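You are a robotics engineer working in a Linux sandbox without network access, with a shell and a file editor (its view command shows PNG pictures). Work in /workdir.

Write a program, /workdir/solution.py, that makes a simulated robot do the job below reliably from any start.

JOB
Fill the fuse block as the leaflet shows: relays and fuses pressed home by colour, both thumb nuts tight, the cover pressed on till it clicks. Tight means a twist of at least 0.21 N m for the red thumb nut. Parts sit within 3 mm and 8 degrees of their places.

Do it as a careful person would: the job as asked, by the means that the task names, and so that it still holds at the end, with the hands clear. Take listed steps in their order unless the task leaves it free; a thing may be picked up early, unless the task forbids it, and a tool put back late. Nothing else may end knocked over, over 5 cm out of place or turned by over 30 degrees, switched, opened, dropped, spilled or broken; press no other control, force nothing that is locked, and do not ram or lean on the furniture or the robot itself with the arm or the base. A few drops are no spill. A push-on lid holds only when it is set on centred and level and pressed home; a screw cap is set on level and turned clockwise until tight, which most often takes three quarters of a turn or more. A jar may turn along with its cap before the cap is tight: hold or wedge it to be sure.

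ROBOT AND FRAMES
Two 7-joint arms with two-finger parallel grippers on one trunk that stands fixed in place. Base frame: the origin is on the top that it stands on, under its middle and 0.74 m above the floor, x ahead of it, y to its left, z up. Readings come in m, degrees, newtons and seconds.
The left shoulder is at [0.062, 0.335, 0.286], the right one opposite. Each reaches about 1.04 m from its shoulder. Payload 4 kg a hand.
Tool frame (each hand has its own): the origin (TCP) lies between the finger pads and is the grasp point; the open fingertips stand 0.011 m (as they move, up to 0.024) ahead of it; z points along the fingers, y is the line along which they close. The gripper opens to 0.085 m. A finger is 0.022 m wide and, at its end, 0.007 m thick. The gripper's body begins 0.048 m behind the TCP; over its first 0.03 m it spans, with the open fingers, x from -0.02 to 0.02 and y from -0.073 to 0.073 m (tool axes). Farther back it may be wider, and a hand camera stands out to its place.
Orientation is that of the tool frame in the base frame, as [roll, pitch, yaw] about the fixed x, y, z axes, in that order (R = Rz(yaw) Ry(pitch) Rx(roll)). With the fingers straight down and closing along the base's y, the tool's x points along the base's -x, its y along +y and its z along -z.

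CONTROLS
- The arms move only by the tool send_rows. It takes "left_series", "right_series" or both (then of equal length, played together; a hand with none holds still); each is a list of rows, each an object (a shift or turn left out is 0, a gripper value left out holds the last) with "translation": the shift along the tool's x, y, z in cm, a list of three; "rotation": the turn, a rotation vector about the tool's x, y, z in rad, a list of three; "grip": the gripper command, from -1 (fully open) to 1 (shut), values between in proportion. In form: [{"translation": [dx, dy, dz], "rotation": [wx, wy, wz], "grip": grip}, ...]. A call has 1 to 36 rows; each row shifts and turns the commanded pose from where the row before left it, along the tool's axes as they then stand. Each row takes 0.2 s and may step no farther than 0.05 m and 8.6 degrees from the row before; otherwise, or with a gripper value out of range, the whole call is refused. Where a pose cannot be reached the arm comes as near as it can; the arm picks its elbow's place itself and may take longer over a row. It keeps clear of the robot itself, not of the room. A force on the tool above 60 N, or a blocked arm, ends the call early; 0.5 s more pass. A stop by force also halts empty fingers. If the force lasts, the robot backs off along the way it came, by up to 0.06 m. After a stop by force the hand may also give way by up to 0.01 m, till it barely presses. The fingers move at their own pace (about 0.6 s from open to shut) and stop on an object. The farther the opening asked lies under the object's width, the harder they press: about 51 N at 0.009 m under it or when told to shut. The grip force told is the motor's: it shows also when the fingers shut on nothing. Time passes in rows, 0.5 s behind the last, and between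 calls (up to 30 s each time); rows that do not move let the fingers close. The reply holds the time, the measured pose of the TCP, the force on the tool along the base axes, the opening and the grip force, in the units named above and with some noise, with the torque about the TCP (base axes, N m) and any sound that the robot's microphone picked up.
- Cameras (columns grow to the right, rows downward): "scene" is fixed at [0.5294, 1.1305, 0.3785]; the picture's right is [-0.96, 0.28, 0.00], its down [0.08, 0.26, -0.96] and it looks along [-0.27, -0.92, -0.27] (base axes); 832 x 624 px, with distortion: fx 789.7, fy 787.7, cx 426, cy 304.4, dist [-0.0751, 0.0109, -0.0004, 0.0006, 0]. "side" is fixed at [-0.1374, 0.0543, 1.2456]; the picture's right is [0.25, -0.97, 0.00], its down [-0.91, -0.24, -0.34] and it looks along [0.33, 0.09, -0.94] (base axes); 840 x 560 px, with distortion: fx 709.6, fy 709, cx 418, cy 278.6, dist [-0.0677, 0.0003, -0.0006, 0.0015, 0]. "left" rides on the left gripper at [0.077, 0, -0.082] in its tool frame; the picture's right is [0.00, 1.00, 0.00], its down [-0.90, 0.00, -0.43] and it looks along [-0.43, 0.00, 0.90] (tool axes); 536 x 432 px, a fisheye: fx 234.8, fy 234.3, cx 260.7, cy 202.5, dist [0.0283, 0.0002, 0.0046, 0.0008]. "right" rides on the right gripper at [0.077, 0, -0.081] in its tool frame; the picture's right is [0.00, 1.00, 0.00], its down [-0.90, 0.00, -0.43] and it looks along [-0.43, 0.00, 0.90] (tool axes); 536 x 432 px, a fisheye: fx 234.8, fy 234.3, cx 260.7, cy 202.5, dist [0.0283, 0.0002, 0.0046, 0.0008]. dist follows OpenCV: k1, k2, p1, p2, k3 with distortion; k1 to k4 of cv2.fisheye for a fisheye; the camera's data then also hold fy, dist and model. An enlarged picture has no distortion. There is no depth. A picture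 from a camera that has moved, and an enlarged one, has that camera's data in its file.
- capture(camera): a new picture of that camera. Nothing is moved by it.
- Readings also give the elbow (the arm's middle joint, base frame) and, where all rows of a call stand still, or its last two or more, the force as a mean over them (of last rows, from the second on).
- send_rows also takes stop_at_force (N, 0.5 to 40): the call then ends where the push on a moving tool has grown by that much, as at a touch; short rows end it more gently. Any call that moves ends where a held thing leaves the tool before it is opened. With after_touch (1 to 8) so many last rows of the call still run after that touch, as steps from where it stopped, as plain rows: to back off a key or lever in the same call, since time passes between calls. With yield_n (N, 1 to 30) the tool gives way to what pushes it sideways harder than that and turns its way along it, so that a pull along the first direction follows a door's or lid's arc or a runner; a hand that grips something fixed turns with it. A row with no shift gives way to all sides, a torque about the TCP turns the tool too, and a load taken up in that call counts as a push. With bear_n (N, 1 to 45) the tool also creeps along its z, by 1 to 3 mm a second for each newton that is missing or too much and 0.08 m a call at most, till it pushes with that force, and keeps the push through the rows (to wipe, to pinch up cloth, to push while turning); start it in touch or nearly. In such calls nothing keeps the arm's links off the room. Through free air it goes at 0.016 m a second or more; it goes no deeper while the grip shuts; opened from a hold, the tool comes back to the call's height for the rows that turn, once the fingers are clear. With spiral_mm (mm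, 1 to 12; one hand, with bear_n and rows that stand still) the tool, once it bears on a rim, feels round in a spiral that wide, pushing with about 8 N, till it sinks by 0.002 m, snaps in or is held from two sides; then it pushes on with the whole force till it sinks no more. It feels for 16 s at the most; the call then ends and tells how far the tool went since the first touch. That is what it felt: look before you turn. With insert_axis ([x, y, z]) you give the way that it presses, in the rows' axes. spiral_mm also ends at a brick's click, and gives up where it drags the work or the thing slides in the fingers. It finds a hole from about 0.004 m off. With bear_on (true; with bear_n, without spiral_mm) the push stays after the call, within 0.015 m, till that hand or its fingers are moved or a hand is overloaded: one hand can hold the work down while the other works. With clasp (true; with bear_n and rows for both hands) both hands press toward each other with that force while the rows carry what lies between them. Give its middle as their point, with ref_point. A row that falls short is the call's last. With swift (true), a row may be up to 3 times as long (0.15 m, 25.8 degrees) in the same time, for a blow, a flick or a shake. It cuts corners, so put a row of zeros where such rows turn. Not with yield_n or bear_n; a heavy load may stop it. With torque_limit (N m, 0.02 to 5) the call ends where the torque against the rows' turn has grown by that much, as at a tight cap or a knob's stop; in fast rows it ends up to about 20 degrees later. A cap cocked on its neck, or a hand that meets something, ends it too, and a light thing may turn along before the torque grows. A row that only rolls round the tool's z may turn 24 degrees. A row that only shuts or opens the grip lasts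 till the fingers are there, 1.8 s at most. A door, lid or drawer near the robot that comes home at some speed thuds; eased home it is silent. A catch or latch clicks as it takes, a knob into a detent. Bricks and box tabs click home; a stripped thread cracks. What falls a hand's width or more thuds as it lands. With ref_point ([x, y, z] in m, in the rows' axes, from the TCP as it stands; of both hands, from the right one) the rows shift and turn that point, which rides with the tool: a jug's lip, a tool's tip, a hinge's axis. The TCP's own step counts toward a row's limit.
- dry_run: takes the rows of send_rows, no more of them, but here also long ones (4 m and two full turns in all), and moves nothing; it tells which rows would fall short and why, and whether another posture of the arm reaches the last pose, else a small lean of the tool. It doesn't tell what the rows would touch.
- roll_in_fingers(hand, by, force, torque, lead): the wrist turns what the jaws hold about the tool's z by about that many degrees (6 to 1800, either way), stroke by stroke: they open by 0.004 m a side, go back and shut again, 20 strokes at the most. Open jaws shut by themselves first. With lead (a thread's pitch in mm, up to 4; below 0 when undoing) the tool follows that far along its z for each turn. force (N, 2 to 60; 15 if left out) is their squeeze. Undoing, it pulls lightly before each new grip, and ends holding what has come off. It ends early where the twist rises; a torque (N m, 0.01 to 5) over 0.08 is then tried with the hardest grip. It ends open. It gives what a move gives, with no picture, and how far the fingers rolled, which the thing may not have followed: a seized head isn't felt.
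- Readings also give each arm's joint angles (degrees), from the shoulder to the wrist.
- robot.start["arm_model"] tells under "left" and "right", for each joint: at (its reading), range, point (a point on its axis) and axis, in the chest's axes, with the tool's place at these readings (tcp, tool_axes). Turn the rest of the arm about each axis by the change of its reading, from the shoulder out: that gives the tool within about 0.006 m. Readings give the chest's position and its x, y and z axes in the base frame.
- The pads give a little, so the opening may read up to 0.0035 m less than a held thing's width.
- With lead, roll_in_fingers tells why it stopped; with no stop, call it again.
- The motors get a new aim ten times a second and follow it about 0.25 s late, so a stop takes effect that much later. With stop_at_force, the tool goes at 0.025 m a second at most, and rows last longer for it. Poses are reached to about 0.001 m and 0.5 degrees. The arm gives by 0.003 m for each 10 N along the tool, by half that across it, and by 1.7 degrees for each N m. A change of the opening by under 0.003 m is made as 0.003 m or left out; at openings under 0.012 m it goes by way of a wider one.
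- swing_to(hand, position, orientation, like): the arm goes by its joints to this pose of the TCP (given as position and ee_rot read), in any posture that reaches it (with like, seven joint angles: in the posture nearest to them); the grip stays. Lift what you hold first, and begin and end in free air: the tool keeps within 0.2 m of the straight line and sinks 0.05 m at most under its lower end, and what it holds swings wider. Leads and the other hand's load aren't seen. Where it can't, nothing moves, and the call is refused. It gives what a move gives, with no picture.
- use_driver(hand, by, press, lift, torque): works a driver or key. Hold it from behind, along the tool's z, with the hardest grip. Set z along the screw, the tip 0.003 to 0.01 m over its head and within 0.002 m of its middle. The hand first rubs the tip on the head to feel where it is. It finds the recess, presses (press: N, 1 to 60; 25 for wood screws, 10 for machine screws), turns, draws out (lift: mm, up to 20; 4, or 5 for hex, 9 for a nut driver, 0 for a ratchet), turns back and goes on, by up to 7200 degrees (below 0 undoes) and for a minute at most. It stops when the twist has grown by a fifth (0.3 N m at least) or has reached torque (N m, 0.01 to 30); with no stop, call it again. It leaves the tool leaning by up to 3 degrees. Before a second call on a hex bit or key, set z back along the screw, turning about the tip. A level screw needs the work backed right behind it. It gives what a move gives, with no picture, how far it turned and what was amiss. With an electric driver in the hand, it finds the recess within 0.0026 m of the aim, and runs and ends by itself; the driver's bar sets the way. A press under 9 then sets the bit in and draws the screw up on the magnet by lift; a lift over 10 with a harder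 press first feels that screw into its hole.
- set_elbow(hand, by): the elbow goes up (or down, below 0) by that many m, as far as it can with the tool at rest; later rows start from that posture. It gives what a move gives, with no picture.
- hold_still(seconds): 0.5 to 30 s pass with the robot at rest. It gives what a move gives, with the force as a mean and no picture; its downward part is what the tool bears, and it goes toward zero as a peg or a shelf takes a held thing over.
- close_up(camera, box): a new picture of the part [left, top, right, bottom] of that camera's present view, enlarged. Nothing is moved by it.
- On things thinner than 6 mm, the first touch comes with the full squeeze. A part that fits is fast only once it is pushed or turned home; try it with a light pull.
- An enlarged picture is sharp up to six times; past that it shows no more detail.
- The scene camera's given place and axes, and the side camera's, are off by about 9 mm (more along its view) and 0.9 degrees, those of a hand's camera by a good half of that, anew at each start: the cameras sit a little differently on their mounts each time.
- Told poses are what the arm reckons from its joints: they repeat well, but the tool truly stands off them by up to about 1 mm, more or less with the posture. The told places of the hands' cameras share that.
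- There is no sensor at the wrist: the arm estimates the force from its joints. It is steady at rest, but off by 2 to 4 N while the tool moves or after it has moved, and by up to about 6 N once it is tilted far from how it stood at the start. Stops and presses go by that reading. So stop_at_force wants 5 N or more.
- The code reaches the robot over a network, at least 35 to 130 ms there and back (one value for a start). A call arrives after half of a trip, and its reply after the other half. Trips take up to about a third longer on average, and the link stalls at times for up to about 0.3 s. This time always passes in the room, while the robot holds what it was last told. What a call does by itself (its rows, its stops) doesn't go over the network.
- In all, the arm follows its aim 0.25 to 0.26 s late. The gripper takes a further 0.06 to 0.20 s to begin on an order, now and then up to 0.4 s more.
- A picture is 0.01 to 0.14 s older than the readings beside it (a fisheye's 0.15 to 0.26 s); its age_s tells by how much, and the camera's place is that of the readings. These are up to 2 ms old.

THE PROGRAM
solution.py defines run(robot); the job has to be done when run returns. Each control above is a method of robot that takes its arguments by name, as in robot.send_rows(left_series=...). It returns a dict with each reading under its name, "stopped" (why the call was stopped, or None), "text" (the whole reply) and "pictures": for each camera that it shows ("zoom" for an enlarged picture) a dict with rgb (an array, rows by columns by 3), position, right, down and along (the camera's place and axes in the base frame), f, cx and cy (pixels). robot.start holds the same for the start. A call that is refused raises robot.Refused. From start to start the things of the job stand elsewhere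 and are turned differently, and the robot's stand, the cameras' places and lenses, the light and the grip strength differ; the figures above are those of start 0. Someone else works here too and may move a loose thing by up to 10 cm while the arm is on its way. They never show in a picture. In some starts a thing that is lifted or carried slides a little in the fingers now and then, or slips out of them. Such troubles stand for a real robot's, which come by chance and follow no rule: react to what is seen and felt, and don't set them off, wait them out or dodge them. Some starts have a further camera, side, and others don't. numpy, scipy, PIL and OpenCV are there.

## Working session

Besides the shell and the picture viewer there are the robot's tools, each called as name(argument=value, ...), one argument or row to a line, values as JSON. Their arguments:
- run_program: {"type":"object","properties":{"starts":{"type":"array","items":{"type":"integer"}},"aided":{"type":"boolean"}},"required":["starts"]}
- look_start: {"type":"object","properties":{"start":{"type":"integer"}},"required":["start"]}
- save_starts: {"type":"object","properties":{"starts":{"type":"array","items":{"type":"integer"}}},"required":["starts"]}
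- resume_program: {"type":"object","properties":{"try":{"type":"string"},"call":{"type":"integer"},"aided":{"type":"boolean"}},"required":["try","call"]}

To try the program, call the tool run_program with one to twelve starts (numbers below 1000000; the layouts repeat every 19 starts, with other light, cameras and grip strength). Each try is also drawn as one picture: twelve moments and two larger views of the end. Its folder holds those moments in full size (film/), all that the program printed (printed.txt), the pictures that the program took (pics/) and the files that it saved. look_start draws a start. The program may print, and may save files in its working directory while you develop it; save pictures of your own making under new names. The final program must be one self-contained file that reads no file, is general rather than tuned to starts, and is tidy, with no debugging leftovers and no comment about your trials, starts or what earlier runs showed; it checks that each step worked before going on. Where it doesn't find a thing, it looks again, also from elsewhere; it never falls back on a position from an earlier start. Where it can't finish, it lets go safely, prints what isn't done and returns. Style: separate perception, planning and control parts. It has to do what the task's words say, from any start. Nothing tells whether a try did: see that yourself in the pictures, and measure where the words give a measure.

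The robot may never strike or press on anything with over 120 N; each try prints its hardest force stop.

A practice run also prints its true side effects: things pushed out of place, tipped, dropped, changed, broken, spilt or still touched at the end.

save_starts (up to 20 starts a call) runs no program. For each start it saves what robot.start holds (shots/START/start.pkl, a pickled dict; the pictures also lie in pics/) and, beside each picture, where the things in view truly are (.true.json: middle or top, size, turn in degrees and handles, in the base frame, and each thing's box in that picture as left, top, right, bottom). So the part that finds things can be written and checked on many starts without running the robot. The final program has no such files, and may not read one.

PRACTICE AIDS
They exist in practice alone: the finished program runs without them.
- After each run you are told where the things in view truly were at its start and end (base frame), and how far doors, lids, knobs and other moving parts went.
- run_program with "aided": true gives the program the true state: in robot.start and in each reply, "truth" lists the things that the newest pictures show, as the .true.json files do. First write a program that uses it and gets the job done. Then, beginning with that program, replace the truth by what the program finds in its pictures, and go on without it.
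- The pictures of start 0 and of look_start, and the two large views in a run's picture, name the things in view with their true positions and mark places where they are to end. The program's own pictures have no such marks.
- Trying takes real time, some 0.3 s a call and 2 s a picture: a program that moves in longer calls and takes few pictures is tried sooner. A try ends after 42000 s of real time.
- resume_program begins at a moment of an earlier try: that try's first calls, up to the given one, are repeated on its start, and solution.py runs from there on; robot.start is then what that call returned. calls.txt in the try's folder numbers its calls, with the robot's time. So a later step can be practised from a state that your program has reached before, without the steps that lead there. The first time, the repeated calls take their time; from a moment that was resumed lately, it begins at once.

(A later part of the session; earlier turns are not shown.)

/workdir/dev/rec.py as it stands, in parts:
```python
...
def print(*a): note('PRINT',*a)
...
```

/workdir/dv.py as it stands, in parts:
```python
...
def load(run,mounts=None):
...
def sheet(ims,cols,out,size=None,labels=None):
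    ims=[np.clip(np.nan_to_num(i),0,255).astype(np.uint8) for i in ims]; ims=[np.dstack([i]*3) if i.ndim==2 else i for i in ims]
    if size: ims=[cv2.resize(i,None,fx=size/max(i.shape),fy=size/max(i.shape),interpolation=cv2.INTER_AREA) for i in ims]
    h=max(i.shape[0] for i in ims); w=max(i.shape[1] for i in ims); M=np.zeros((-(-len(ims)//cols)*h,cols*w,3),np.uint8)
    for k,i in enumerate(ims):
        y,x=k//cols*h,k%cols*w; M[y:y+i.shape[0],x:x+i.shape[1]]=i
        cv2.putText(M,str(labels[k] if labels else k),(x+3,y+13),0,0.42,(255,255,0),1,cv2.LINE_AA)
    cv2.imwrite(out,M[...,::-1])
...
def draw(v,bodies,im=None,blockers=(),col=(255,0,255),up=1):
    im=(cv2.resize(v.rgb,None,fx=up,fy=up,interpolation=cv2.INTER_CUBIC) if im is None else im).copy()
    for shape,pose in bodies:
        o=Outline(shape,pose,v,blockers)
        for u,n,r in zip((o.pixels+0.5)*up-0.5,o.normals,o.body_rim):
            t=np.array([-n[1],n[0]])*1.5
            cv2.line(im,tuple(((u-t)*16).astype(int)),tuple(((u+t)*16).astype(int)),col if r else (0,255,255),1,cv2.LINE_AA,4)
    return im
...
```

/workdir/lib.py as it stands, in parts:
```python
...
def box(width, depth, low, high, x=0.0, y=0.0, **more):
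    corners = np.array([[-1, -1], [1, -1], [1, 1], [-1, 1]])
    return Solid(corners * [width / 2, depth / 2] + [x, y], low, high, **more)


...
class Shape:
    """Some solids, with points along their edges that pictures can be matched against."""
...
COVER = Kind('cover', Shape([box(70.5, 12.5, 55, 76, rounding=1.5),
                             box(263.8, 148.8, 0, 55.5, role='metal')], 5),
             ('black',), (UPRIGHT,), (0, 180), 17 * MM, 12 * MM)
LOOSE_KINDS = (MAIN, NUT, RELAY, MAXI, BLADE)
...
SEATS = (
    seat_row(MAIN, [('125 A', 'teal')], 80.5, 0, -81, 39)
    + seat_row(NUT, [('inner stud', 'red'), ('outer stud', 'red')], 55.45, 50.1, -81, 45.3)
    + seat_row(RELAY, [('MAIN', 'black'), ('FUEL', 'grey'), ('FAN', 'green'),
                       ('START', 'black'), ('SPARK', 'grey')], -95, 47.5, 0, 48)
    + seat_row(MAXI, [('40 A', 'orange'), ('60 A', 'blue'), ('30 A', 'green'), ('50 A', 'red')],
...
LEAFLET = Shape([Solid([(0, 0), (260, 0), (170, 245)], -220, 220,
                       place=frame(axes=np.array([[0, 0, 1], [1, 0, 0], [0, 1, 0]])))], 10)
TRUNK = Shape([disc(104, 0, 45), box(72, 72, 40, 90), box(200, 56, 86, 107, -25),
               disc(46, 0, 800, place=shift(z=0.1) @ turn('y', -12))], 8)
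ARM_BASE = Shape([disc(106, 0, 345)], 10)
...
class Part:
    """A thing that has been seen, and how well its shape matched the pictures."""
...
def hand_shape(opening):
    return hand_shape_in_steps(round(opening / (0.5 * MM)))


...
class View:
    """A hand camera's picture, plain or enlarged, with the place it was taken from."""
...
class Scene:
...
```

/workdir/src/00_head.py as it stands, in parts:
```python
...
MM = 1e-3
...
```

```bash
cd /workdir && cat src/72_handling.py src/74_fitting.py src/80_job.py dev/rec.py lg build.py
```

```text
# ======================================================================================
# Control: taking parts up, passing them on and setting them down
# ======================================================================================

TOUCH = 14      # the force at which a careful approach stops


class Handler:
    """Brings a part into a hand, in a grip with which it can be fitted."""

    def __init__(self, scene, planner, mover, surveyor):
        self.scene, self.planner, self.mover, self.surveyor = scene, planner, mover, surveyor

    def fetch(self, seat):
        """Returns the arm that then holds the part for a seat."""
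        for _ in range(3):
            pick = self.approach(seat)
            self.take_up(pick)
            if pick.purpose == 'fit':
                return pick.arm
            if pick.purpose == 'pass':
                self.hand_over(pick.arm, seat)
                return pick.arm.partner
            self.set_down(pick.arm, seat)
        raise Setback('the part does not come to lie where it can be gripped')

    def approach(self, seat):
        """Hover over a part for the seat until a close look agrees with the plan."""
        for _ in range(4):
            pick = self.planner.pick_for(seat)
            arm, planned = pick.arm, pick.pose
            self.planner.last = planned
            arm.grip(pick.grip.opening)
            self.mover.go(stance(arm, pick.drawn_back(HOVER)))
            arm.settle()
            self.surveyor.take_in(close_look(arm, pick.part, 0.13))
            if pick.part in self.scene.loose and (pick := self.planner.adjusted(pick, planned)):
                distance, angle = gap_between(pick.pose, planned)
                if distance < 8 * MM and angle < 15:
                    return pick
        raise Setback('the part does not stay where it was seen')

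    def take_up(self, pick):
        arm, part = pick.arm, pick.part
        arm.slide(pick.drawn_back(25 * MM), 0.02, rest=2)
        if not refit(part, close_look(arm, part, 0.06), self.scene.bodies(without=part)):
            raise Setback(f'the {part} is not where it was')
        pick = self.planner.adjusted(pick, pick.pose) or pick
        arm.slide(pick.drawn_back(12 * MM), 7 * MM)
        arm.slide(pick.pose, 4 * MM, rest=1, stop_at_force=TOUCH)
        self.scene.loose.remove(part)
        self.shut_on(arm, part, pick.grip)
        arm.slide(pick.drawn_back(15 * MM), 6 * MM)
        arm.slide(pick.drawn_back(HOVER), 0.02)
        self.check_hold(arm)

    def shut_on(self, arm, part, grip):
        arm.load = replace(part, pose=invert(arm.pose) @ part.pose, views=[])
        arm.load.pose, arm.load_width = between_pads(arm.load), grip.width
        arm.grip(0)
        self.check_hold(arm)

    @staticmethod
    def check_hold(arm):
        if not arm.holding:
            raise Setback(f'the {arm.load} is not in the {arm.side} hand')

    def hand_over(self, giver, seat):
        taker, ways = giver.partner, self.planner.fitting_ways(seat)[giver.partner]
        offer, _ = self.planner.meeting(giver, giver.load_grip, ways)
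        if offer is None:
            raise Setback('the hands find no way to meet')
        self.mover.go(stance(giver, offer))
        self.check_hold(giver)
        grip = None
        for gap in (HOVER, 25 * MM, 25 * MM):
            grip = self.planner.taking(giver, ways)
            if grip is None:
                raise Setback(f'the {giver.load} cannot be taken over as it is held')
            standoff = backed(giver.load_in_place.pose @ grip.pose, gap)
            if gap_between(taker.aim, standoff)[1] > 15 or gap == HOVER:
                if gap < HOVER:
                    taker.slide(backed(taker.aim, HOVER - gap))
                taker.grip(grip.opening)
                self.mover.go(stance(taker, backed(standoff, HOVER - gap)), alone=False)
            taker.slide(standoff, 0.02, rest=2)
            measure_load(giver, [close_look(arm, giver.load_in_place, 0.06) for arm in (giver, taker)], 3)
            if gap < HOVER and (grip := self.planner.taking(giver, ways)):
                pose = giver.load_in_place.pose @ grip.pose
                if gap_between(taker.aim, pose)[1] < 15:
                    break
        else:
            raise Setback('the hands do not come together')
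        taker.slide(backed(pose, 10 * MM), 8 * MM)
        taker.slide(pose, 4 * MM, rest=1, stop_at_force=TOUCH)
        self.shut_on(taker, giver.load_in_place, grip)
        giver.grip(giver.load_grip.opening)
        giver.load = None
        giver.slide(backed(giver.aim, 15 * MM), 8 * MM)
        giver.slide(backed(giver.aim, HOVER), 0.025)
        self.check_hold(taker)

    def set_down(self, arm, seat=None):
        """Lay the part on the bare bench; with a seat, so that it can go on there."""
        place = self.planner.resting_place(arm, arm.load, arm.load_grip, seat)
        self.mover.go(stance(arm, place.drawn_back(HOVER)))
        arm.slide(place.drawn_back(12 * MM), 0.02)
        arm.follow(straight(arm.aim, place.pose, 3 * MM), stop_at_force=TOUCH)
        arm.grip(place.grip.opening)
        arm.load = None
        self.scene.loose.append(place.part)
        arm.slide(place.drawn_back(HOVER), 0.02, rest=2)
        self.surveyor.take_in(close_look(arm, place.part, 0.13))


def close_look(arm, part, width):
    return arm.close_view(carry(part.pose, part.kind.shape.solids[0].rings[1]).mean(0) if part.kind is COVER else part.middle,
                          max(width, 2.6 * min(part.kind.shape.radius, 0.09)))


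def measure_load(arm, views, doubt):
    """Match the part in a hand with some views; it may be off by about that many mm.

    Returns how far it had moved in the fingers, in length and angle.
    """
    part, axes = arm.load_in_place, arm.pose[:3, :3]
    spread = (doubt, 0.7, doubt, 1, 4 * doubt, 1)
    part.pose = fit_pose(part.kind.shape, part.pose, views, spread, axes=axes, reaches=(4, 3, 2, 1.2, 0.7, 0.5))
    if agreement(part.kind.shape, part.pose, views).quality < 0.4:
        raise Setback(f'the {part} does not lie in the fingers as it should')
    change = gap_between(arm.pose @ arm.load.pose, part.pose)
    if part.kind is RELAY:
        part.pose = first_of(stripe_turned(part, views[-1]), part.pose)
    arm.load.pose = invert(arm.pose) @ part.pose
    return change
# ======================================================================================
# Control: putting parts into their seats
# ======================================================================================

NUT_TORQUE = 0.3
NUT_PITCH = 1.25


class Fitter:
    """Sets the part in a hand into its seat and makes it fast."""

    def __init__(self, scene, planner, mover):
        self.scene, self.planner, self.mover = scene, planner, mover

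    def fit(self, arm, seat):
        clicks = arm.link.clicks
        goal = self.line_up(arm, seat)
        self.enter(arm, seat, goal)
        if seat.kind is NUT:
            self.tighten(arm)
        elif seat.kind is not MAIN:
            for force in (30, 45):
                if arm.link.clicks == clicks:
                    arm.bear(force, 2.0)
        height = self.height(arm, goal)
        part = replace(arm.load, pose=goal)
        arm.grip(arm.load_width + RELEASE)
        arm.load = None
        self.scene.fitted[seat] = part
        arm.slide(above(arm.aim, 15 * MM), 8 * MM)
        arm.slide(above(arm.aim, HOVER - 15 * MM), 0.03, rest=2)
        view = close_look(arm, part, 0.08)
        pose = fit_pose(part.kind.shape, goal, [view], (0.4, 0.4, 4, 3, 3, 1), self.scene.bodies(without=part))
        note('fitted', seat.label, 'clicks', arm.link.clicks - clicks, 'h %.1f' % (height / MM), 'seen', ((pose - goal)[:3, 3] / MM).round(1),
             'q %.2f' % agreement(part.kind.shape, pose, [view], self.scene.bodies(without=part)).quality)

    def line_up(self, arm, seat):
        """Hold the part just over its seat; returns the pose that it is to end in."""
        for _ in range(2):
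            pose, _ = self.planner.seating(arm, seat, arm.load_grip)
            if pose is None:
                raise Setback(f'the {arm.side} arm cannot seat the {arm.load} as it is held')
            goal = arm.block @ pose
            self.mover.go(stance(arm, self.tool(arm, goal, HOVER)))
            Handler.check_hold(arm)
            arm.slide(self.tool(arm, goal, seat.kind.engage + 12 * MM), 0.02, rest=2)
            view = close_look(arm, arm.load_in_place, 0.11)
            before = arm.load.pose
            change = measure_load(arm, [view], 1)
            block = local_block(view, arm.block, goal[:3, 3])
            note('line_up', seat.label, arm.side, 'load', ((arm.load.pose - before)[:3, 3] / MM).round(1), 'ang %.1f' % change[1],
                 'block', None if block is None else ((block - arm.block)[:3, 3] / MM).round(1))
            if gap_between(before, arm.load.pose)[1] < 20:
                return first_of(block, arm.block) @ pose
        raise Setback(f'the {arm.load} does not stay put in the fingers')

    @staticmethod
    def tool(arm, goal, height):
        return shift(z=height) @ goal @ invert(arm.load.pose)

    @staticmethod
    def height(arm, goal):
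        return arm.load_in_place.pose[2, 3] - goal[2, 3]

    def enter(self, arm, seat, goal):
        engage = seat.kind.engage
        arm.slide(self.tool(arm, goal, engage + 2 * MM), 4 * MM, rest=1)
        arm.bear(10, 1.6)
        note('entered h %.1f' % (self.height(arm, goal) / MM), ((arm.load_in_place.pose - goal)[:2, 3] / MM).round(1))
        if self.height(arm, goal) > engage - 2 * MM:
            arm.bear(12, 2.0, spiral_mm=4)
            note('spiral h %.1f' % (self.height(arm, goal) / MM), ((arm.load_in_place.pose - goal)[:2, 3] / MM).round(1))
        if self.height(arm, goal) > engage - 2 * MM:
            raise Setback(f'the {arm.load} does not go in')

    def tighten(self, arm):
        for _ in range(3):
            reply = arm.link.act('roll_in_fingers', hand=arm.side, by=1800, force=15, torque=NUT_TORQUE, lead=NUT_PITCH)
            arm.aim = arm.pose
            note(reply['text'][-420:])
            if reply['stopped'] or 'tight' in reply['text']:
                return
# ======================================================================================
# The job
# ======================================================================================

class Job:
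    """Fills the seats in the leaflet's order, trying each again after a setback."""
    ATTEMPTS = 5

    def __init__(self, robot):
        link = Link(robot)
        self.arms = left, right = Arm(link, 'left'), Arm(link, 'right')
        left.partner, right.partner = right, left
        self.scene = Scene([(TRUNK, UPRIGHT), *((ARM_BASE, shift(*arm.chain.shoulder[:2])) for arm in self.arms)])
        self.mover, self.planner = Mover(self.arms, self.scene), Planner(self.arms, self.scene)
        self.surveyor = Surveyor(self.arms, self.scene, self.mover)
        self.handler = Handler(self.scene, self.planner, self.mover, self.surveyor)
        self.fitter = Fitter(self.scene, self.planner, self.mover)
        self.trouble_spot = None

    def do(self):
        self.surveyor.begin()
        self.trouble_spot = between(self.scene.tray, self.scene.block, 0.25)[:3, 3]
        self.surveyor.search(self.trouble_spot, lambda: not self.scene.lacking())
        note('surveyed', len(self.scene.loose), self.scene.lacking())
        for seat in SEATS:
            self.fill(seat)
        for arm in self.arms:
            self.mover.park(arm)

    def fill(self, seat):
        for _ in range(self.ATTEMPTS):
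            try:
                self.surveyor.search(self.trouble_spot, lambda: self.scene.loose_for(seat))
                self.fitter.fit(self.handler.fetch(seat), seat)
                return
            except Setback as setback:
                print(f'{seat.label}: {setback}')
                self.recover()

    def recover(self):
        """Draw the hands back and empty them."""
        for arm in self.arms:
            if arm.load and not arm.holding:
                self.trouble_spot, arm.load = arm.pose[:3, 3], None
                arm.grip(arm.load_width + RELEASE)
            with contextlib.suppress(Setback):
                if arm.pose[2, 3] < 0.2:
                    arm.slide(backed(arm.aim, 50 * MM), 0.015)
        for arm in self.arms:
            if arm.load:
                self.handler.set_down(arm)


def run(robot):
    Job(robot).do()
import pickle as _pk, time as _tm, traceback as _tb, sys as _sys
_REC=[]; _LOG=open('log.txt','w'); _J=[None]; _N=[0]; _EV=[]
np.set_printoptions(precision=3,suppress=True,linewidth=200)
def note(*a):
    t=_J[0].arms[0].link.reading['t'] if _J[0] else 0
    _LOG.write(f'#{_N[0]} t{t:.0f} v{len(_REC)} '+' '.join(str(x) for x in a).replace('\n',' | ')+'\n'); _LOG.flush()
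def print(*a): note('PRINT',*a)
def _stack(): return [f.name for f in _tb.extract_stack() if f.filename==__file__ or 'solution' in f.filename][:-2] if '__file__' in globals() else [f.name for f in _tb.extract_stack()][-8:-2]
def _pt(p): return (p.kind.name,p.colour,p.pose.copy(),p.quality)
def _state():
    sc=_J[0].scene
    return dict(block=sc.block,tray=sc.tray,fixtures=[(None,p) if s in(TRUNK,ARM_BASE,LEAFLET) else ((s.low,s.high),p) for s,p in sc.fixtures],loose=[_pt(p) for p in sc.loose],fitted={SEATS.index(s):_pt(p) for s,p in sc.fitted.items()},
      loads={a.side:(_pt(a.load),a.load_width) for a in _J[0].arms if a.load})
_view_of=Arm.view_of
def _rec_view_of(self,pic):
    v=_view_of(self,pic)
    if pic is not self.link.robot.start['pictures'][self.side]:
        meta={k:x for k,x in pic.items() if k!='rgb'}; _N[0]+=1; st=_stack()
        _REC.append(dict(tag='wide' if 'overview' in st else '/'.join(n for n in st if n not in('run','do','fill','close_view','close_look','view_of','<listcomp>','look','_w','_run')),meta=meta,png=cv2.imencode('.jpg',pic['rgb'],[cv2.IMWRITE_JPEG_QUALITY,98,cv2.IMWRITE_JPEG_SAMPLING_FACTOR,cv2.IMWRITE_JPEG_SAMPLING_FACTOR_444])[1],tool=self.pose,opening=self.opening,side=self.side,joints=self.joints,t=self.link.reading['t'],
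            partner=(self.partner.opening,self.partner.pose),state=_state()))
    return v
Arm.view_of=_rec_view_of
_act=Link.act
def _rec_act(self,control,**k):
    _N[0]+=1
    r=_act(self,control,**k)
    extra=[l for l in r['text'].split('\n') if not re.match(r'(t:|left_|right_|chest)',l)]
    if extra or 'bear_n' in k:
        side=k.get('hand') or ('left' if 'left_series' in k else 'right')
        note('   ',control,side,{a:b for a,b in k.items() if a in('bear_n','spiral_mm','stop_at_force')},'F',r[side+'_force'],r.get(side+'_mean force',''),'w',r[side+'_opening'],*extra)
    return r
Link.act=_rec_act
def _wrap(cls,name,show):
    f=getattr(cls,name)
    def _w(self,*a,**k):
        t0=_tm.process_time(); r=f(self,*a,**k); s=show(r,*a)
        if s: note(name,s,'cpu %.1f'%(_tm.process_time()-t0))
        return r
    setattr(cls,name,_w)
_wrap(Planner,'pick_for',lambda p,seat:f'== {seat.label}: {p.arm.side} {p.purpose} {p.part} at {p.part.middle} q{p.part.quality:.2f} up {p.part.pose[2,2]:.2f} lean {np.degrees(np.arccos(min(1,-p.pose[2,2]))):.0f} gripcost {p.grip.cost:.1f}')
_wrap(Planner,'resting_place',lambda p,*a:f'{p.part.middle}')
_wrap(Surveyor,'calibrate',lambda ok,a:f'{a.side} {ok} '+(str(a.block[:2,3])+' %.2f'%heading_of(a.block) if ok else ''))
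_run=run
def run(robot):
    init=Job.__init__
    def _i(self,r): init(self,r); _J[0]=self
    Job.__init__=_i
    try: _run(robot)
    except Exception: note('CRASH',_tb.format_exc()); raise
    finally:
        J=_J[0]; note('END')
        _pk.dump(dict(views=_REC,mounts={a.side:a.mount for a in J.arms},blocks={a.side:a.block for a in J.arms},gains={a.side:a.gains for a in J.arms},end=_state()),open('rec.pkl','wb'))
#!/bin/bash
# condensed log
sed -E 's/ ?(left|right) joints allow a turn[^]]*\]//' runs/$1*/log.txt | grep -v -E "send_rows (left|right) (\{\}|\{'stop_at_force': [0-9]+\}) F \[[^]]*\] (\[[^]]*\])? w [0-9.]+$" | cut -c1-${2:-260}
import sys,glob
parts=[open(f).read().strip('\n') for f in sorted(glob.glob('/workdir/src/*.py'))]
lib='\n\n\n'.join(parts)+'\n'
open('/workdir/lib.py','w').write(lib)
extra=''.join('\n\n'+open(f).read() for f in sys.argv[1:])
open('/workdir/solution.py','w').write(lib+extra)
compile(lib+extra,'solution.py','exec')
print(len(lib.split('\n')),'lines')
```

```bash
cd /workdir && ./lg 014 200 | awk '{print}' | grep -n "" | sed -n '1,60p'; ./lg 014 | wc -l; cat dv.py | head -60
```

```text
1:#30 t67 v10 calibrate left True [0.359 0.19 ] -90.11 cpu 0.8
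2:#43 t103 v14 calibrate right True [0.358 0.19 ] -90.22 cpu 0.8
3:#58 t124 v19 surveyed 19 Counter()
4:#58 t124 v19 pick_for == 125 A: right fit teal main fuse at [ 0.384 -0.221  0.029] q0.85 up 1.00 lean 1 gripcost 0.0 cpu 0.5
5:#72 t143 v22 line_up 125 A right load [-0.3 -0.3  0.3] ang 0.4 block None
6:#74 t147 v22     send_rows right {'bear_n': 10} F [-1.0, -2.7, 11.3] [0.23, -0.68, 4.58] w 0.0168
7:#74 t147 v22 entered h 0.9 [-0.1  0.8]
8:#76 t150 v22 PRINT 125 A: the right hand did not get through: it fell short
9:#229 t424 v66 PRINT 125 A: no grip is free on the teal main fuse
10:#374 t674 v110 PRINT 125 A: no grip is free on the teal main fuse
11:#515 t916 v154 PRINT 125 A: no grip is free on the teal main fuse
12:#658 t1152 v198 PRINT 125 A: no grip is free on the teal main fuse
13:#658 t1152 v198 pick_for == inner stud: right fit red thumb nut at [ 0.346 -0.27   0.027] q0.88 up 1.00 lean 2 gripcost 0.0 cpu 0.2
14:#672 t1171 v201 line_up inner stud right load [-0.  -0.2  0.4] ang 1.7 block [0.1 0.1 0. ]
15:#674 t1175 v201     send_rows right {'bear_n': 10} F [-0.1, 0.4, 10.3] [0.23, 0.89, 5.15] w 0.028
16:#674 t1175 v201 entered h 7.4 [0.  0.3]
17:#675 t1239 v201     roll_in_fingers right {} F [1.3, 0.7, 0.5] [1.09, 0.66, 0.58] w 0.0412 fingers rolled: 910.0 strokes: 6
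18:#675 t1239 v201 ot: [179.7, -1.6, -130.1] | right_force: [1.3, 0.7, 0.5] | right_mean force: [1.09, 0.66, 0.58] | right_wrist_torque: [-0.07, 0.16, 0.15] | right_opening: 0.0412 | right_gripper_force:
19:#676 t1299 v201     roll_in_fingers right {} F [0.1, 0.7, 0.6] [0.17, 0.48, 1.0] w 0.0408 fingers rolled: 730.0 strokes: 5
20:#676 t1299 v201 rot: [-180.0, -1.7, -140.4] | right_force: [0.1, 0.7, 0.6] | right_mean force: [0.17, 0.48, 1.0] | right_wrist_torque: [-0.23, 0.17, 0.2] | right_opening: 0.0408 | right_gripper_force:
21:#677 t1352 v201     roll_in_fingers right {} F [0.5, -0.2, 1.0] [0.49, -0.11, 1.11] w 0.0412 fingers rolled: 501.0 strokes: 5 stopped: the twist at the wrist rose to the torque asked for
22:#677 t1352 v201 t_mean force: [0.49, -0.11, 1.11] | right_wrist_torque: [0.12, 0.11, 0.19] | right_opening: 0.0412 | right_gripper_force: 0.1 | right_joint angles: [75.2, 43.1, 18.3, 89.0, -16.7, 52.2
23:#681 t1356 v202 fitted inner stud clicks 0 h 2.1 seen [-0.2 -0.2 -1.7] q 0.85
24:#681 t1356 v202 pick_for == outer stud: left fit red thumb nut at [ 0.183 -0.267  0.009] q0.92 up 1.00 lean 3 gripcost 0.0 cpu 0.1
25:#699 t1390 v205 line_up outer stud left load [ 0.4 -0.1  0.8] ang 0.9 block [ 0.2 -1.   0. ]
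26:#701 t1394 v205     send_rows left {'bear_n': 10} F [-2.1, -1.2, 11.2] [-1.73, -0.72, 6.2] w 0.0272
27:#701 t1394 v205 entered h 7.7 [ 0.3 -0.6]
28:#702 t1459 v205     roll_in_fingers left {} F [-0.1, 0.1, -0.3] [-0.36, 0.17, -0.71] w 0.0412 fingers rolled: 970.0 strokes: 6
29:#702 t1459 v205 ht_ee_rot: [-179.8, 0.3, -29.9] | right_force: [0.8, 0.7, -0.2] | right_mean force: [0.83, 0.74, -0.2] | right_wrist_torque: [0.0, 0.27, 0.07] | right_opening: 0.034 | right_gripper_fo
30:#703 t1531 v205     roll_in_fingers left {} F [-0.3, 0.4, -0.2] [-0.2, 0.31, -0.4] w 0.0412 fingers rolled: 900.0 strokes: 6
31:#703 t1531 v205 _ee_rot: [-179.8, 0.3, -29.9] | right_force: [0.8, 0.6, -0.1] | right_mean force: [0.75, 0.61, -0.07] | right_wrist_torque: [0.02, 0.26, 0.07] | right_opening: 0.034 | right_gripper_fo
32:#704 t1569 v205     roll_in_fingers left {} F [-0.1, 0.7, 0.1] [-0.02, 0.84, -0.05] w 0.0412 fingers rolled: 286.0 strokes: 4 stopped: the twist at the wrist rose to the torque asked for
33:#704 t1569 v205 ight_mean force: [0.88, 0.57, -0.07] | right_wrist_torque: [0.03, 0.28, 0.08] | right_opening: 0.034 | right_gripper_force: 0.1 | right_joint angles: [-52.0, 13.2, 3.0, 81.5, -0.7, 85.
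34:#708 t1573 v206 fitted outer stud clicks 0 h 1.1 seen [-0.  -0.2 -0.4] q 0.87
35:#708 t1573 v206 pick_for == MAIN: left fit black relay at [ 0.427 -0.136  0.03 ] q0.89 up 1.00 lean 2 gripcost 0.0 cpu 0.5
36:#717 t1584 v208 PRINT MAIN: the black relay is not in the left hand
37:#719 t1586 v208 pick_for == MAIN: left fit black relay at [ 0.436 -0.231  0.03 ] q0.91 up 1.00 lean 1 gripcost 0.0 cpu 0.5
38:#728 t1600 v210 PRINT MAIN: the black relay is not in the left hand
39:#730 t1602 v210 pick_for == MAIN: right pass black relay at [0.283 0.301 0.04 ] q0.54 up -0.99 lean 0 gripcost 1.8 cpu 1.5
40:#742 t1641 v212 PRINT MAIN: the black relay is not in the right hand
41:#744 t1644 v212 pick_for == MAIN: right pass black relay at [0.26  0.077 0.035] q0.46 up -0.26 lean 0 gripcost 1.8 cpu 1.5
42:#753 t1657 v214 PRINT MAIN: the black relay is not in the right hand
43:#755 t1659 v214 pick_for == MAIN: right pass black relay at [0.4   0.169 0.016] q0.54 up -0.06 lean 15 gripcost 5.0 cpu 2.6
44:#764 t1673 v216 PRINT MAIN: the black relay is not in the right hand
45:#766 t1676 v216 pick_for == FUEL: right fit grey relay at [ 0.42  -0.041  0.03 ] q0.94 up 1.00 lean 1 gripcost 0.0 cpu 0.5
46:#776 t1688 v218 PRINT FUEL: the grey relay is not in the right hand
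47:#778 t1690 v218 pick_for == FUEL: right fit grey relay at [ 0.422 -0.088  0.03 ] q0.83 up 1.00 lean 2 gripcost 0.0 cpu 0.5
48:#787 t1700 v220 PRINT FUEL: the grey relay is not in the right hand
49:#789 t1703 v220 pick_for == FUEL: right fit grey relay at [ 0.419 -0.041  0.03 ] q0.88 up 1.00 lean 2 gripcost 0.0 cpu 0.5
50:#798 t1712 v222 PRINT FUEL: the grey relay is not in the right hand
51:#800 t1715 v222 pick_for == FUEL: right fit grey relay at [ 0.423 -0.088  0.03 ] q0.86 up 1.00 lean 1 gripcost 0.0 cpu 0.5
52:#809 t1726 v224 PRINT FUEL: the grey relay is not in the right hand
53:#811 t1729 v224 pick_for == FUEL: right fit grey relay at [ 0.419 -0.041  0.03 ] q0.87 up 1.00 lean 1 gripcost 0.0 cpu 0.5
54:#820 t1738 v226 PRINT FUEL: the grey relay is not in the right hand
55:#822 t1741 v226 pick_for == FAN: left fit green relay at [ 0.432 -0.184  0.03 ] q0.86 up 1.00 lean 2 gripcost 0.0 cpu 0.6
56:#834 t1764 v228 PRINT FAN: the green relay is not in the left hand
57:#839 t1768 v229 pick_for == FAN: left fit green relay at [ 0.432 -0.183  0.03 ] q0.90 up 1.00 lean 0 gripcost 0.0 cpu 0.6
58:#848 t1779 v231 PRINT FAN: the green relay is not in the left hand
59:#853 t1784 v232 pick_for == FAN: left fit green relay at [ 0.432 -0.183  0.03 ] q0.87 up 1.00 lean 0 gripcost 0.0 cpu 0.6
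60:#862 t1794 v234 PRINT FAN: the green relay is not in the left hand
205
import pickle,glob,json,numpy as np,cv2
from lib import *
np.set_printoptions(precision=2,suppress=True,linewidth=170)
def load(run,mounts=None):
    d=pickle.load(open(sorted(glob.glob(f'runs/{run}/rec.pkl'))[-1],'rb')); out=[]
    mounts=mounts or d.get('mounts') or {}
    for r in d['views']:
        v=View(dict(r['meta'],rgb=cv2.imdecode(r['png'],1)),r['tool'],mounts.get(r['side'],NOMINAL_MOUNT),r['opening']); v.tag=r['tag']; v.side=r['side']; v.load=r.get('load'); v.t=r.get('t'); out.append(v)
        if 'partner' in r: v.hands.append((hand_shape(r['partner'][0]),r['partner'][1]))
    for side in('left','right'):
        W=[v for v in out if v.side==side and v.tag=='wide']
        g=d.get('gains',{}).get(side, white_balance(W) if W else np.ones(3))
        for v in out:
            if v.side==side: v.gains=g
    return out,d
def sheet(ims,cols,out,size=None,labels=None):
    ims=[np.clip(np.nan_to_num(i),0,255).astype(np.uint8) for i in ims]; ims=[np.dstack([i]*3) if i.ndim==2 else i for i in ims]
    if size: ims=[cv2.resize(i,None,fx=size/max(i.shape),fy=size/max(i.shape),interpolation=cv2.INTER_AREA) for i in ims]
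    h=max(i.shape[0] for i in ims); w=max(i.shape[1] for i in ims); M=np.zeros((-(-len(ims)//cols)*h,cols*w,3),np.uint8)
    for k,i in enumerate(ims):
        y,x=k//cols*h,k%cols*w; M[y:y+i.shape[0],x:x+i.shape[1]]=i
        cv2.putText(M,str(labels[k] if labels else k),(x+3,y+13),0,0.42,(255,255,0),1,cv2.LINE_AA)
    cv2.imwrite(out,M[...,::-1])
def truth(start):
    th={}
    for f in sorted(glob.glob(f'shots/{start%19}/pics/*.true.json')):
        for t in json.load(open(f))['things']: th[(t['name'],tuple(t['centre']))]=t
    return list(th.values())
def draw(v,bodies,im=None,blockers=(),col=(255,0,255),up=1):
    im=(cv2.resize(v.rgb,None,fx=up,fy=up,interpolation=cv2.INTER_CUBIC) if im is None else im).copy()
    for shape,pose in bodies:
        o=Outline(shape,pose,v,blockers)
        for u,n,r in zip((o.pixels+0.5)*up-0.5,o.normals,o.body_rim):
            t=np.array([-n[1],n[0]])*1.5
            cv2.line(im,tuple(((u-t)*16).astype(int)),tuple(((u+t)*16).astype(int)),col if r else (0,255,255),1,cv2.LINE_AA,4)
    return im
X14=np.load('/workdir/cal14.npy'); M14=NOMINAL_MOUNT@twist(X14[:6]/1000); B14=shift(X14[6]/1000,X14[7]/1000)@turn('z',X14[8])
def old7(): 
    out=[]
    for n,z,(p,R),w in pickle.load(open('runs/007_start14/views.pkl','rb')):
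        v=View(z,frame(p,R),M14,w if np.isscalar(w) else 0.085); v.tag=n; out.append(v)
    return out
```

```bash
cd /workdir && ./lg 014 190 | sed -n '100,205p' | grep -v "is not in the" | cut -c1-190
```

```text
#1636 t3059 v440 pick_for == 60 A: right fit blue maxi fuse at [ 0.363 -0.04   0.029] q0.86 up 1.00 lean 1 gripcost 0.0 cpu 0.4
#1637 t3060 v440 PRINT 60 A: the right arm finds no free way
#1637 t3060 v440 pick_for == 60 A: right fit blue maxi fuse at [ 0.363 -0.04   0.029] q0.86 up 1.00 lean 1 gripcost 0.0 cpu 0.4
#1638 t3062 v440 PRINT 60 A: the right arm finds no free way
#1638 t3062 v440 pick_for == 30 A: right fit green maxi fuse at [ 0.375 -0.166  0.03 ] q0.76 up 0.99 lean 7 gripcost 0.0 cpu 0.4
#1639 t3063 v440 PRINT 30 A: the right arm finds no free way
#1639 t3063 v440 pick_for == 30 A: right fit green maxi fuse at [ 0.375 -0.166  0.03 ] q0.76 up 0.99 lean 7 gripcost 0.0 cpu 0.4
#1640 t3064 v440 PRINT 30 A: the right arm finds no free way
#1640 t3064 v440 pick_for == 30 A: right fit green maxi fuse at [ 0.375 -0.166  0.03 ] q0.76 up 0.99 lean 7 gripcost 0.0 cpu 0.4
#1641 t3065 v440 PRINT 30 A: the right arm finds no free way
#1641 t3065 v440 pick_for == 30 A: right fit green maxi fuse at [ 0.375 -0.166  0.03 ] q0.76 up 0.99 lean 7 gripcost 0.0 cpu 0.4
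#1642 t3066 v440 PRINT 30 A: the right arm finds no free way
#1642 t3066 v440 pick_for == 30 A: right fit green maxi fuse at [ 0.375 -0.166  0.03 ] q0.76 up 0.99 lean 7 gripcost 0.0 cpu 0.4
#1643 t3068 v440 PRINT 30 A: the right arm finds no free way
#1643 t3068 v440 pick_for == 50 A: right fit red maxi fuse at [ 0.365 -0.082  0.029] q0.90 up 1.00 lean 3 gripcost 0.0 cpu 0.4
#1644 t3069 v440 PRINT 50 A: the right arm finds no free way
#1644 t3069 v440 pick_for == 50 A: right fit red maxi fuse at [ 0.365 -0.082  0.029] q0.90 up 1.00 lean 3 gripcost 0.0 cpu 0.4
#1645 t3070 v440 PRINT 50 A: the right arm finds no free way
#1645 t3070 v440 pick_for == 50 A: right fit red maxi fuse at [ 0.365 -0.082  0.029] q0.90 up 1.00 lean 3 gripcost 0.0 cpu 0.4
#1646 t3072 v440 PRINT 50 A: the right arm finds no free way
#1646 t3072 v440 pick_for == 50 A: right fit red maxi fuse at [ 0.365 -0.082  0.029] q0.90 up 1.00 lean 3 gripcost 0.0 cpu 0.4
#1647 t3073 v440 PRINT 50 A: the right arm finds no free way
#1647 t3073 v440 pick_for == 50 A: right fit red maxi fuse at [ 0.365 -0.082  0.029] q0.90 up 1.00 lean 3 gripcost 0.0 cpu 0.4
#1648 t3074 v440 PRINT 50 A: the right arm finds no free way
#1648 t3074 v440 pick_for == 10 A: left move red blade fuse at [ 0.088 -0.049  0.003] q0.81 up 0.03 lean 15 gripcost 2.5 cpu 0.4
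#1660 t3092 v442 PRINT 10 A: there is no place to set the red blade fuse down
#1661 t3110 v442 resting_place [ 0.15  -0.05   0.003] cpu 0.0
#1667 t3121 v443 pick_for == 10 A: left move red blade fuse at [ 0.15  -0.05   0.003] q0.96 up 0.01 lean 0 gripcost 0.0 cpu 0.3
#1678 t3133 v445 PRINT 10 A: there is no place to set the red blade fuse down
#1679 t3156 v445 resting_place [ 0.15  -0.05   0.003] cpu 0.0
#1685 t3174 v446 pick_for == 10 A: left move red blade fuse at [ 0.15  -0.05   0.003] q0.95 up -0.01 lean 0 gripcost 0.0 cpu 0.3
#1696 t3185 v448 PRINT 10 A: there is no place to set the red blade fuse down
#1697 t3206 v448 resting_place [ 0.15  -0.05   0.003] cpu 0.0
#1703 t3213 v449 pick_for == 10 A: left move red blade fuse at [ 0.15  -0.05   0.003] q0.95 up -0.00 lean 0 gripcost 0.0 cpu 0.3
#1714 t3224 v451 PRINT 10 A: there is no place to set the red blade fuse down
#1715 t3246 v451 resting_place [ 0.15  -0.05   0.003] cpu 0.0
#1721 t3252 v452 pick_for == 10 A: left move red blade fuse at [ 0.15  -0.05   0.003] q0.94 up -0.01 lean 0 gripcost 0.0 cpu 0.3
#1732 t3263 v454 PRINT 10 A: there is no place to set the red blade fuse down
#1733 t3284 v454 resting_place [ 0.15  -0.05   0.003] cpu 0.0
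#1739 t3290 v455 pick_for == 15 A: left pass blue blade fuse at [ 0.122 -0.097  0.003] q0.92 up -0.00 lean 0 gripcost 1.4 cpu 0.4
#1741 t3292 v455 PRINT 15 A: swing_to was refused: it found no way there; nothing moved
#1742 t3293 v455 pick_for == 15 A: left pass blue blade fuse at [ 0.122 -0.097  0.003] q0.92 up -0.00 lean 0 gripcost 1.4 cpu 0.4
#1744 t3294 v455 PRINT 15 A: swing_to was refused: it found no way there; nothing moved
#1745 t3296 v455 pick_for == 15 A: left pass blue blade fuse at [ 0.122 -0.097  0.003] q0.92 up -0.00 lean 0 gripcost 1.4 cpu 0.4
#1747 t3297 v455 PRINT 15 A: swing_to was refused: it found no way there; nothing moved
#1748 t3298 v455 pick_for == 15 A: left pass blue blade fuse at [ 0.122 -0.097  0.003] q0.92 up -0.00 lean 0 gripcost 1.4 cpu 0.4
#1750 t3300 v455 PRINT 15 A: swing_to was refused: it found no way there; nothing moved
#1750 t3300 v455 pick_for == 15 A: left pass blue blade fuse at [ 0.122 -0.097  0.003] q0.92 up -0.00 lean 0 gripcost 1.4 cpu 0.4
#1752 t3301 v455 PRINT 15 A: swing_to was refused: it found no way there; nothing moved
#1752 t3301 v455 pick_for == 5 A: right fit beige blade fuse at [ 0.318 -0.187  0.024] q0.86 up 1.00 lean 2 gripcost 0.0 cpu 0.4
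#1755 t3313 v455 PRINT 5 A: the right arm finds no free way
#1755 t3313 v455 pick_for == 5 A: right fit beige blade fuse at [ 0.318 -0.187  0.024] q0.86 up 1.00 lean 2 gripcost 0.0 cpu 0.4
#1756 t3314 v455 PRINT 5 A: the right arm finds no free way
#1756 t3314 v455 pick_for == 5 A: right fit beige blade fuse at [ 0.318 -0.187  0.024] q0.86 up 1.00 lean 2 gripcost 0.0 cpu 0.4
#1757 t3315 v455 PRINT 5 A: the right arm finds no free way
#1757 t3315 v455 pick_for == 5 A: right fit beige blade fuse at [ 0.318 -0.187  0.024] q0.86 up 1.00 lean 2 gripcost 0.0 cpu 0.4
#1758 t3317 v455 PRINT 5 A: the right arm finds no free way
#1758 t3317 v455 pick_for == 5 A: right fit beige blade fuse at [ 0.318 -0.187  0.024] q0.86 up 1.00 lean 2 gripcost 0.0 cpu 0.4
#1759 t3318 v455 PRINT 5 A: the right arm finds no free way
#1759 t3318 v455 pick_for == 20 A: right move yellow blade fuse at [0.276 0.033 0.003] q0.79 up -0.03 lean 0 gripcost 0.0 cpu 1.0
#1760 t3320 v455 PRINT 20 A: the right arm finds no free way
#1760 t3320 v455 pick_for == 20 A: right move yellow blade fuse at [0.276 0.033 0.003] q0.79 up -0.03 lean 0 gripcost 0.0 cpu 0.9
#1761 t3322 v455 PRINT 20 A: the right arm finds no free way
#1761 t3322 v455 pick_for == 20 A: right move yellow blade fuse at [0.276 0.033 0.003] q0.79 up -0.03 lean 0 gripcost 0.0 cpu 0.9
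#1762 t3324 v455 PRINT 20 A: the right arm finds no free way
#1762 t3324 v455 pick_for == 20 A: right move yellow blade fuse at [0.276 0.033 0.003] q0.79 up -0.03 lean 0 gripcost 0.0 cpu 0.9
#1763 t3325 v455 PRINT 20 A: the right arm finds no free way
#1763 t3325 v455 pick_for == 20 A: right move yellow blade fuse at [0.276 0.033 0.003] q0.79 up -0.03 lean 0 gripcost 0.0 cpu 0.9
#1764 t3327 v455 PRINT 20 A: the right arm finds no free way
#1764 t3327 v455 pick_for == 15 A: left pass blue blade fuse at [ 0.122 -0.097  0.003] q0.92 up -0.00 lean 0 gripcost 1.4 cpu 0.5
#1778 t3352 v457 PRINT 15 A: the right arm finds no free way
#1779 t3353 v457 resting_place [0.21  0.01  0.003] cpu 0.0
#1785 t3366 v458 pick_for == 15 A: left pass blue blade fuse at [0.21  0.01  0.003] q0.92 up -0.01 lean 0 gripcost 1.4 cpu 0.5
#1798 t3385 v460 PRINT 15 A: the right arm finds no free way
#1799 t3387 v460 resting_place [0.21  0.01  0.003] cpu 0.0
#1806 t3399 v461 pick_for == 15 A: left pass blue blade fuse at [0.21  0.009 0.003] q0.91 up -0.01 lean 0 gripcost 1.4 cpu 0.5
#1819 t3419 v463 PRINT 15 A: the right arm finds no free way
#1820 t3420 v463 resting_place [0.21  0.01  0.003] cpu 0.0
#1827 t3432 v464 pick_for == 15 A: left pass blue blade fuse at [0.21  0.01  0.003] q0.91 up -0.00 lean 0 gripcost 1.4 cpu 0.5
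#1840 t3452 v466 PRINT 15 A: the right arm finds no free way
#1841 t3453 v466 resting_place [0.21  0.01  0.003] cpu 0.0
#1848 t3466 v467 pick_for == 15 A: left pass blue blade fuse at [0.21  0.01  0.003] q0.91 up -0.01 lean 0 gripcost 1.4 cpu 0.5
#1861 t3486 v469 PRINT 15 A: the right arm finds no free way
#1862 t3487 v469 resting_place [0.21  0.01  0.003] cpu 0.0
#1868 t3499 v470 pick_for == 30 A: right pass green blade fuse at [0.125 0.073 0.003] q0.77 up 0.04 lean 0 gripcost 1.4 cpu 0.5
#1893 t3542 v476 PRINT 30 A: the green blade fuse cannot be taken over as it is held
#1895 t3544 v476 resting_place [ 0.24  -0.11   0.007] cpu 0.0
#1901 t3555 v477 pick_for == 30 A: left pass green blade fuse at [ 0.24  -0.11   0.004] q0.84 up -0.14 lean 0 gripcost 1.4 cpu 0.5
#1937 t3616 v484 line_up 30 A right load [ 0.6 -0.4  0.5] ang 0.5 block [-0.9  0.6 -0. ]
#1939 t3619 v484     send_rows right {'bear_n': 10} F [0.3, -1.4, 9.5] [0.6, -0.8, 8.15] w 0.0052
#1939 t3619 v484 entered h 5.0 [-0.4  0.5]
#1940 t3636 v484     send_rows right {'bear_n': 12, 'spiral_mm': 4} F [-5.9, -9.5, 8.4] [2.06, 0.57, 8.57] w 0.0052 the right tool went since the first touch: [0.0017, 0.0025, -0.0038]
#1940 t3636 v484 spiral h 1.4 [1.1 2.6]
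#1941 t3639 v484     send_rows right {'bear_n': 30} F [-8.2, -11.8, 28.7] [-8.14, -13.28, 26.86] w 0.0052
#1942 t3641 v484     send_rows right {'bear_n': 45} F [-9.8, -14.5, 44.2] [-9.6, -14.12, 41.37] w 0.0052
#1944 t3644 v484 PRINT 30 A: the right hand did not get through: it fell short
#2096 t3889 v530 PRINT 30 A: no grip is free on the green blade fuse
#2252 t4150 v575 PRINT 30 A: no grip is free on the green blade fuse
#2407 t4411 v620 PRINT 30 A: no grip is free on the green blade fuse
#2407 t4411 v620 pick_for == top: left fit black cover at [0.225 0.599 0.065] q0.89 up 1.00 lean 1 gripcost 0.0 cpu 0.5
#2542 t4664 v658 PRINT top: no grip is free on the black cover
#2663 t4869 v694 PRINT top: no grip is free on the black cover
#2784 t5068 v730 PRINT top: no grip is free on the black cover
#2905 t5277 v766 PRINT top: no grip is free on the black cover
#2907 t5286 v766 END
```

```bash
cd /workdir && ls runs; ls runs/014*/ | head; du -sh runs; df -h /workdir | tail -1; sed -n 70,80p runs/014*/calls.txt | cut -c1-300
```

```text
002_start14
003_start14
004_start14
005_start14
006_start14
007_start14
008_start14
009_start14
010_start0
010_start1
010_start2
011_start19
011_start20
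011_start32
012_start19
012_start21
012_start22
012_start23
012_start24
012_start25
012_start26
012_start27
012_start28
012_start29
012_start30
012_start31
013_start25
014_start21
calls.txt
film
film.png
log.txt
pics
printed.txt
rec.pkl
solution.py
1.1G	runs
/dev/vda        252G  2.7G   79G   4% /
70 141.7 s swing_to
71 143.0 s send_rows
72 143.1 s close_up
73 144.5 s send_rows
74 146.7 s send_rows
75 148.6 s send_rows
76 149.5 s send_rows
77 151.0 s send_rows
78 153.4 s swing_to
79 154.4 s send_rows
80 154.4 s close_up
```

```bash
cd /workdir && grep -o "heard:.*" runs/014*/log.txt | sort | uniq -c; ./lg 014 230 | sed -n '84,99p'; cat dev/plan.py; ./py - <<'E'
import pickle,numpy as np
np.set_printoptions(precision=3,suppress=True,linewidth=170)
d=pickle.load(open('runs/014_start21/rec.pkl','rb'))
for i in (438,439,440,441):
    r=d['views'][i]; print(i,r['tag'],r['side'],r['tool'][:3,3],r['joints'],r['partner'][0],r['partner'][1][:3,3])
E
```

```text
      1 heard: snap
#989 t1982 v256 pick_for == 40 A: right fit orange maxi fuse at [ 0.369 -0.124  0.029] q0.89 up 1.00 lean 1 gripcost 0.0 cpu 0.4
#1006 t2011 v259 line_up 40 A right load [ 0.3 -0.7  0.5] ang 0.5 block [-0.9  1.8  0. ]
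#1008 t2015 v259     send_rows right {'bear_n': 10} F [-1.5, 0.4, 8.5] [-0.91, 0.6, 6.07] w 0.0088
#1008 t2015 v259 entered h 5.8 [-0.3  0.9]
#1009 t2017 v259     send_rows right {'bear_n': 30} F [-4.7, -12.0, 30.1] [-3.87, -9.34, 25.32] w 0.0088 heard: snap
#1011 t2020 v259 PRINT 40 A: the right hand did not get through: it fell short
#1165 t2280 v305 PRINT 40 A: no grip is free on the orange maxi fuse
#1319 t2537 v350 PRINT 40 A: no grip is free on the orange maxi fuse
#1476 t2793 v395 PRINT 40 A: no grip is free on the orange maxi fuse
#1632 t3051 v440 PRINT 40 A: no grip is free on the orange maxi fuse
#1632 t3051 v440 pick_for == 60 A: right fit blue maxi fuse at [ 0.363 -0.04   0.029] q0.86 up 1.00 lean 1 gripcost 0.0 cpu 0.4
#1634 t3057 v440 PRINT 60 A: the right arm finds no free way
#1634 t3057 v440 pick_for == 60 A: right fit blue maxi fuse at [ 0.363 -0.04   0.029] q0.86 up 1.00 lean 1 gripcost 0.0 cpu 0.4
#1635 t3058 v440 PRINT 60 A: the right arm finds no free way
#1635 t3058 v440 pick_for == 60 A: right fit blue maxi fuse at [ 0.363 -0.04   0.029] q0.86 up 1.00 lean 1 gripcost 0.0 cpu 0.4
#1636 t3059 v440 PRINT 60 A: the right arm finds no free way
from dv import *
import sys,time,os,types
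from multiprocessing import Pool
class FakeRobot:
    Refused=RuntimeError
    def __init__(s,n): s.start=pickle.load(open(f'shots/{n}/start.pkl','rb'))
KINDS={k.name:k for k in LOOSE_KINDS+(COVER,)}
def world(n):
    d=pickle.load(open(f'scenes/{n}.pkl','rb')); link=Link(FakeRobot(n)); L=Arm(link,'left'); R=Arm(link,'right'); L.partner,R.partner=R,L
    sc=Scene([(TRUNK,np.eye(4))]+[(ARM_BASE,shift(*a.chain.shoulder[:2])) for a in (L,R)]+[(LEAFLET,d['leaf'])]+d['clutter'],d['block'],d['tray'])
    sc.loose=[Part(KINDS[k],c,p) for k,c,p in d['parts']]; sc.bench=d.get('bench')
    return L,R,sc
def job(n):
    L,R,sc=world(n); P=Planner([L,R],sc); out=[]; T=time.time()
    for seat in SEATS:
        t0=time.time()
        try:
            p=P.pick_for(seat); lean=np.degrees(np.arccos(min(1,-p.pose[2,2])))
            c=P.useful_pick(sc.loose_for(seat),P.fitting_ways(seat))[1] if '-c' in sys.argv else 0
            s=f"{seat.kind.name[:2]}:{p.arm.side[0].upper()}{p.purpose[0]}"+(f"/{lean:.0f}" if lean>3 else '')+(f"(c{c:.0f})" if c>16 else '')
            if p.purpose=='pass':
                m,c=P.meeting(p.arm,p.grip,P.fitting_ways(seat)[p.arm.partner]); s+=f'm{c:.0f}'
            if p.purpose=='move': s+=str(p.part.middle[:2].round(2))
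            sc.loose.remove(p.part)
        except Setback as e: s=f'[{seat.colour} {seat.kind.name} NONE {[q.middle[:2].round(2) for q in sc.loose_for(seat)]}]'
        if time.time()-t0>6: s+=f'<{time.time()-t0:.0f}s>'
        out.append(s); sc.fitted[seat]=Part(seat.kind,seat.colour,sc.block@seat.pose)
    print(n,' '.join(out),'%.0fs'%(time.time()-T),flush=True)
if __name__=='__main__':
    ns=[int(a) for a in sys.argv[1:] if a.isdigit()] or sorted(int(f[7:-4]) for f in glob.glob('scenes/*.pkl'))
    with Pool(2) as P: P.map(job,ns,1)
438 search left [0.099 0.51  0.279] [-75.  -15.8   2.4 124.8   0.6  70.9  17.2] 0.0144 [-0.091  0.129  0.279]
439 search right [-0.107  0.267  0.257] [106.2  32.1  -0.7  74.7   3.2  55.3 -78.1] 0.0316 [0.099 0.51  0.279]
440 fetch/approach left [ 0.107 -0.062  0.095] [ 75.2  35.4  -0.6 103.  -11.3  53.7 -33. ] 0.0172 [-0.107  0.267  0.257]
441 fetch/take_up left [ 0.097 -0.055  0.051] [ 75.3  39.7  -1.7 106.2 -12.2  46.4 -31.8] 0.0172 [-0.107  0.267  0.257]
```

```bash
cd /workdir && cat >> dv.py <<'E'
KINDS={k.name:k for k in LOOSE_KINDS+(COVER,)}
def mkpart(t): return Part(KINDS[t[0]],t[1],t[2],t[3])
def showrun(run,ids,out='/tmp/v.png',cols=4,size=380,overlay=True):
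    d=pickle.load(open(sorted(glob.glob(f'runs/{run}*/rec.pkl'))[-1],'rb')); ims=[]; lab=[]
    for i in ids:
        r=d['views'][i]; v=mkview(d,i)
        st=(d['views'][i+1]['state'] if overlay=='after' and i+1<len(d['views']) else r['state'])
        bodies=[mkpart(p).body for p in st['loose']+list(st['fitted'].values())]
        for side,(p,w) in st['loads'].items():
            q=mkpart(p); bodies.append((q.kind.shape,(r['tool'] if side==r['side'] else r['partner'][1])@q.pose))
        im=cv2.resize(v.rgb,None,fx=size/536,fy=size/536,interpolation=cv2.INTER_AREA)
        ims.append(draw(v,bodies,im=im,up=size/536) if overlay else im); lab.append(f"{i} {r['side'][0]} {r['tag'][-30:]}")
    sheet(ims,cols,out,labels=lab); return d
def mkview(d,i):
    r=d['views'][i]; v=View(dict(r['meta'],rgb=cv2.imdecode(r['png'],1)),r['tool'],d['mounts'][r['side']],r['opening'],d['gains'][r['side']])
    v.hands.append((hand_shape(r['partner'][0]),r['partner'][1])); return v
def mkscene(d,i):
    st=d['views'][i]['state']; fx=[]
    for k,(b,p) in enumerate(st['fixtures']):
        fx.append(([TRUNK,ARM_BASE,ARM_BASE,LEAFLET][k] if b is None else Shape([box(*(b[1]-b[0])[:2]/MM,b[0][2]/MM,b[1][2]/MM)],10),p))
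    return Scene(fx,st['block'],st['tray'],[mkpart(p) for p in st['loose']],{SEATS[k]:mkpart(p) for k,p in st['fitted'].items()})
E
./py - <<'E'
from dv import *
d=showrun('014',range(470,486),cols=4,size=360)
for i in range(472,478):
    for s,(p,w) in d['views'][i]['state']['loads'].items(): print(i,s,p[2][:3,3]/MM,Rotation.from_matrix(p[2][:3,:3]).as_euler('xyz',degrees=True),w)
E
```

```text
472 right [-5.61  0.   22.22] [-89.52  -0.    90.  ] 0.01819970044281014
473 right [-5.61  0.   22.22] [-89.52  -0.    90.  ] 0.01819970044281014
474 right [-4.33 -0.38 21.26] [-86.81   0.01  90.01] 0.01819970044281014
475 right [-4.33 -0.38 21.26] [-86.81   0.01  90.01] 0.01819970044281014
```

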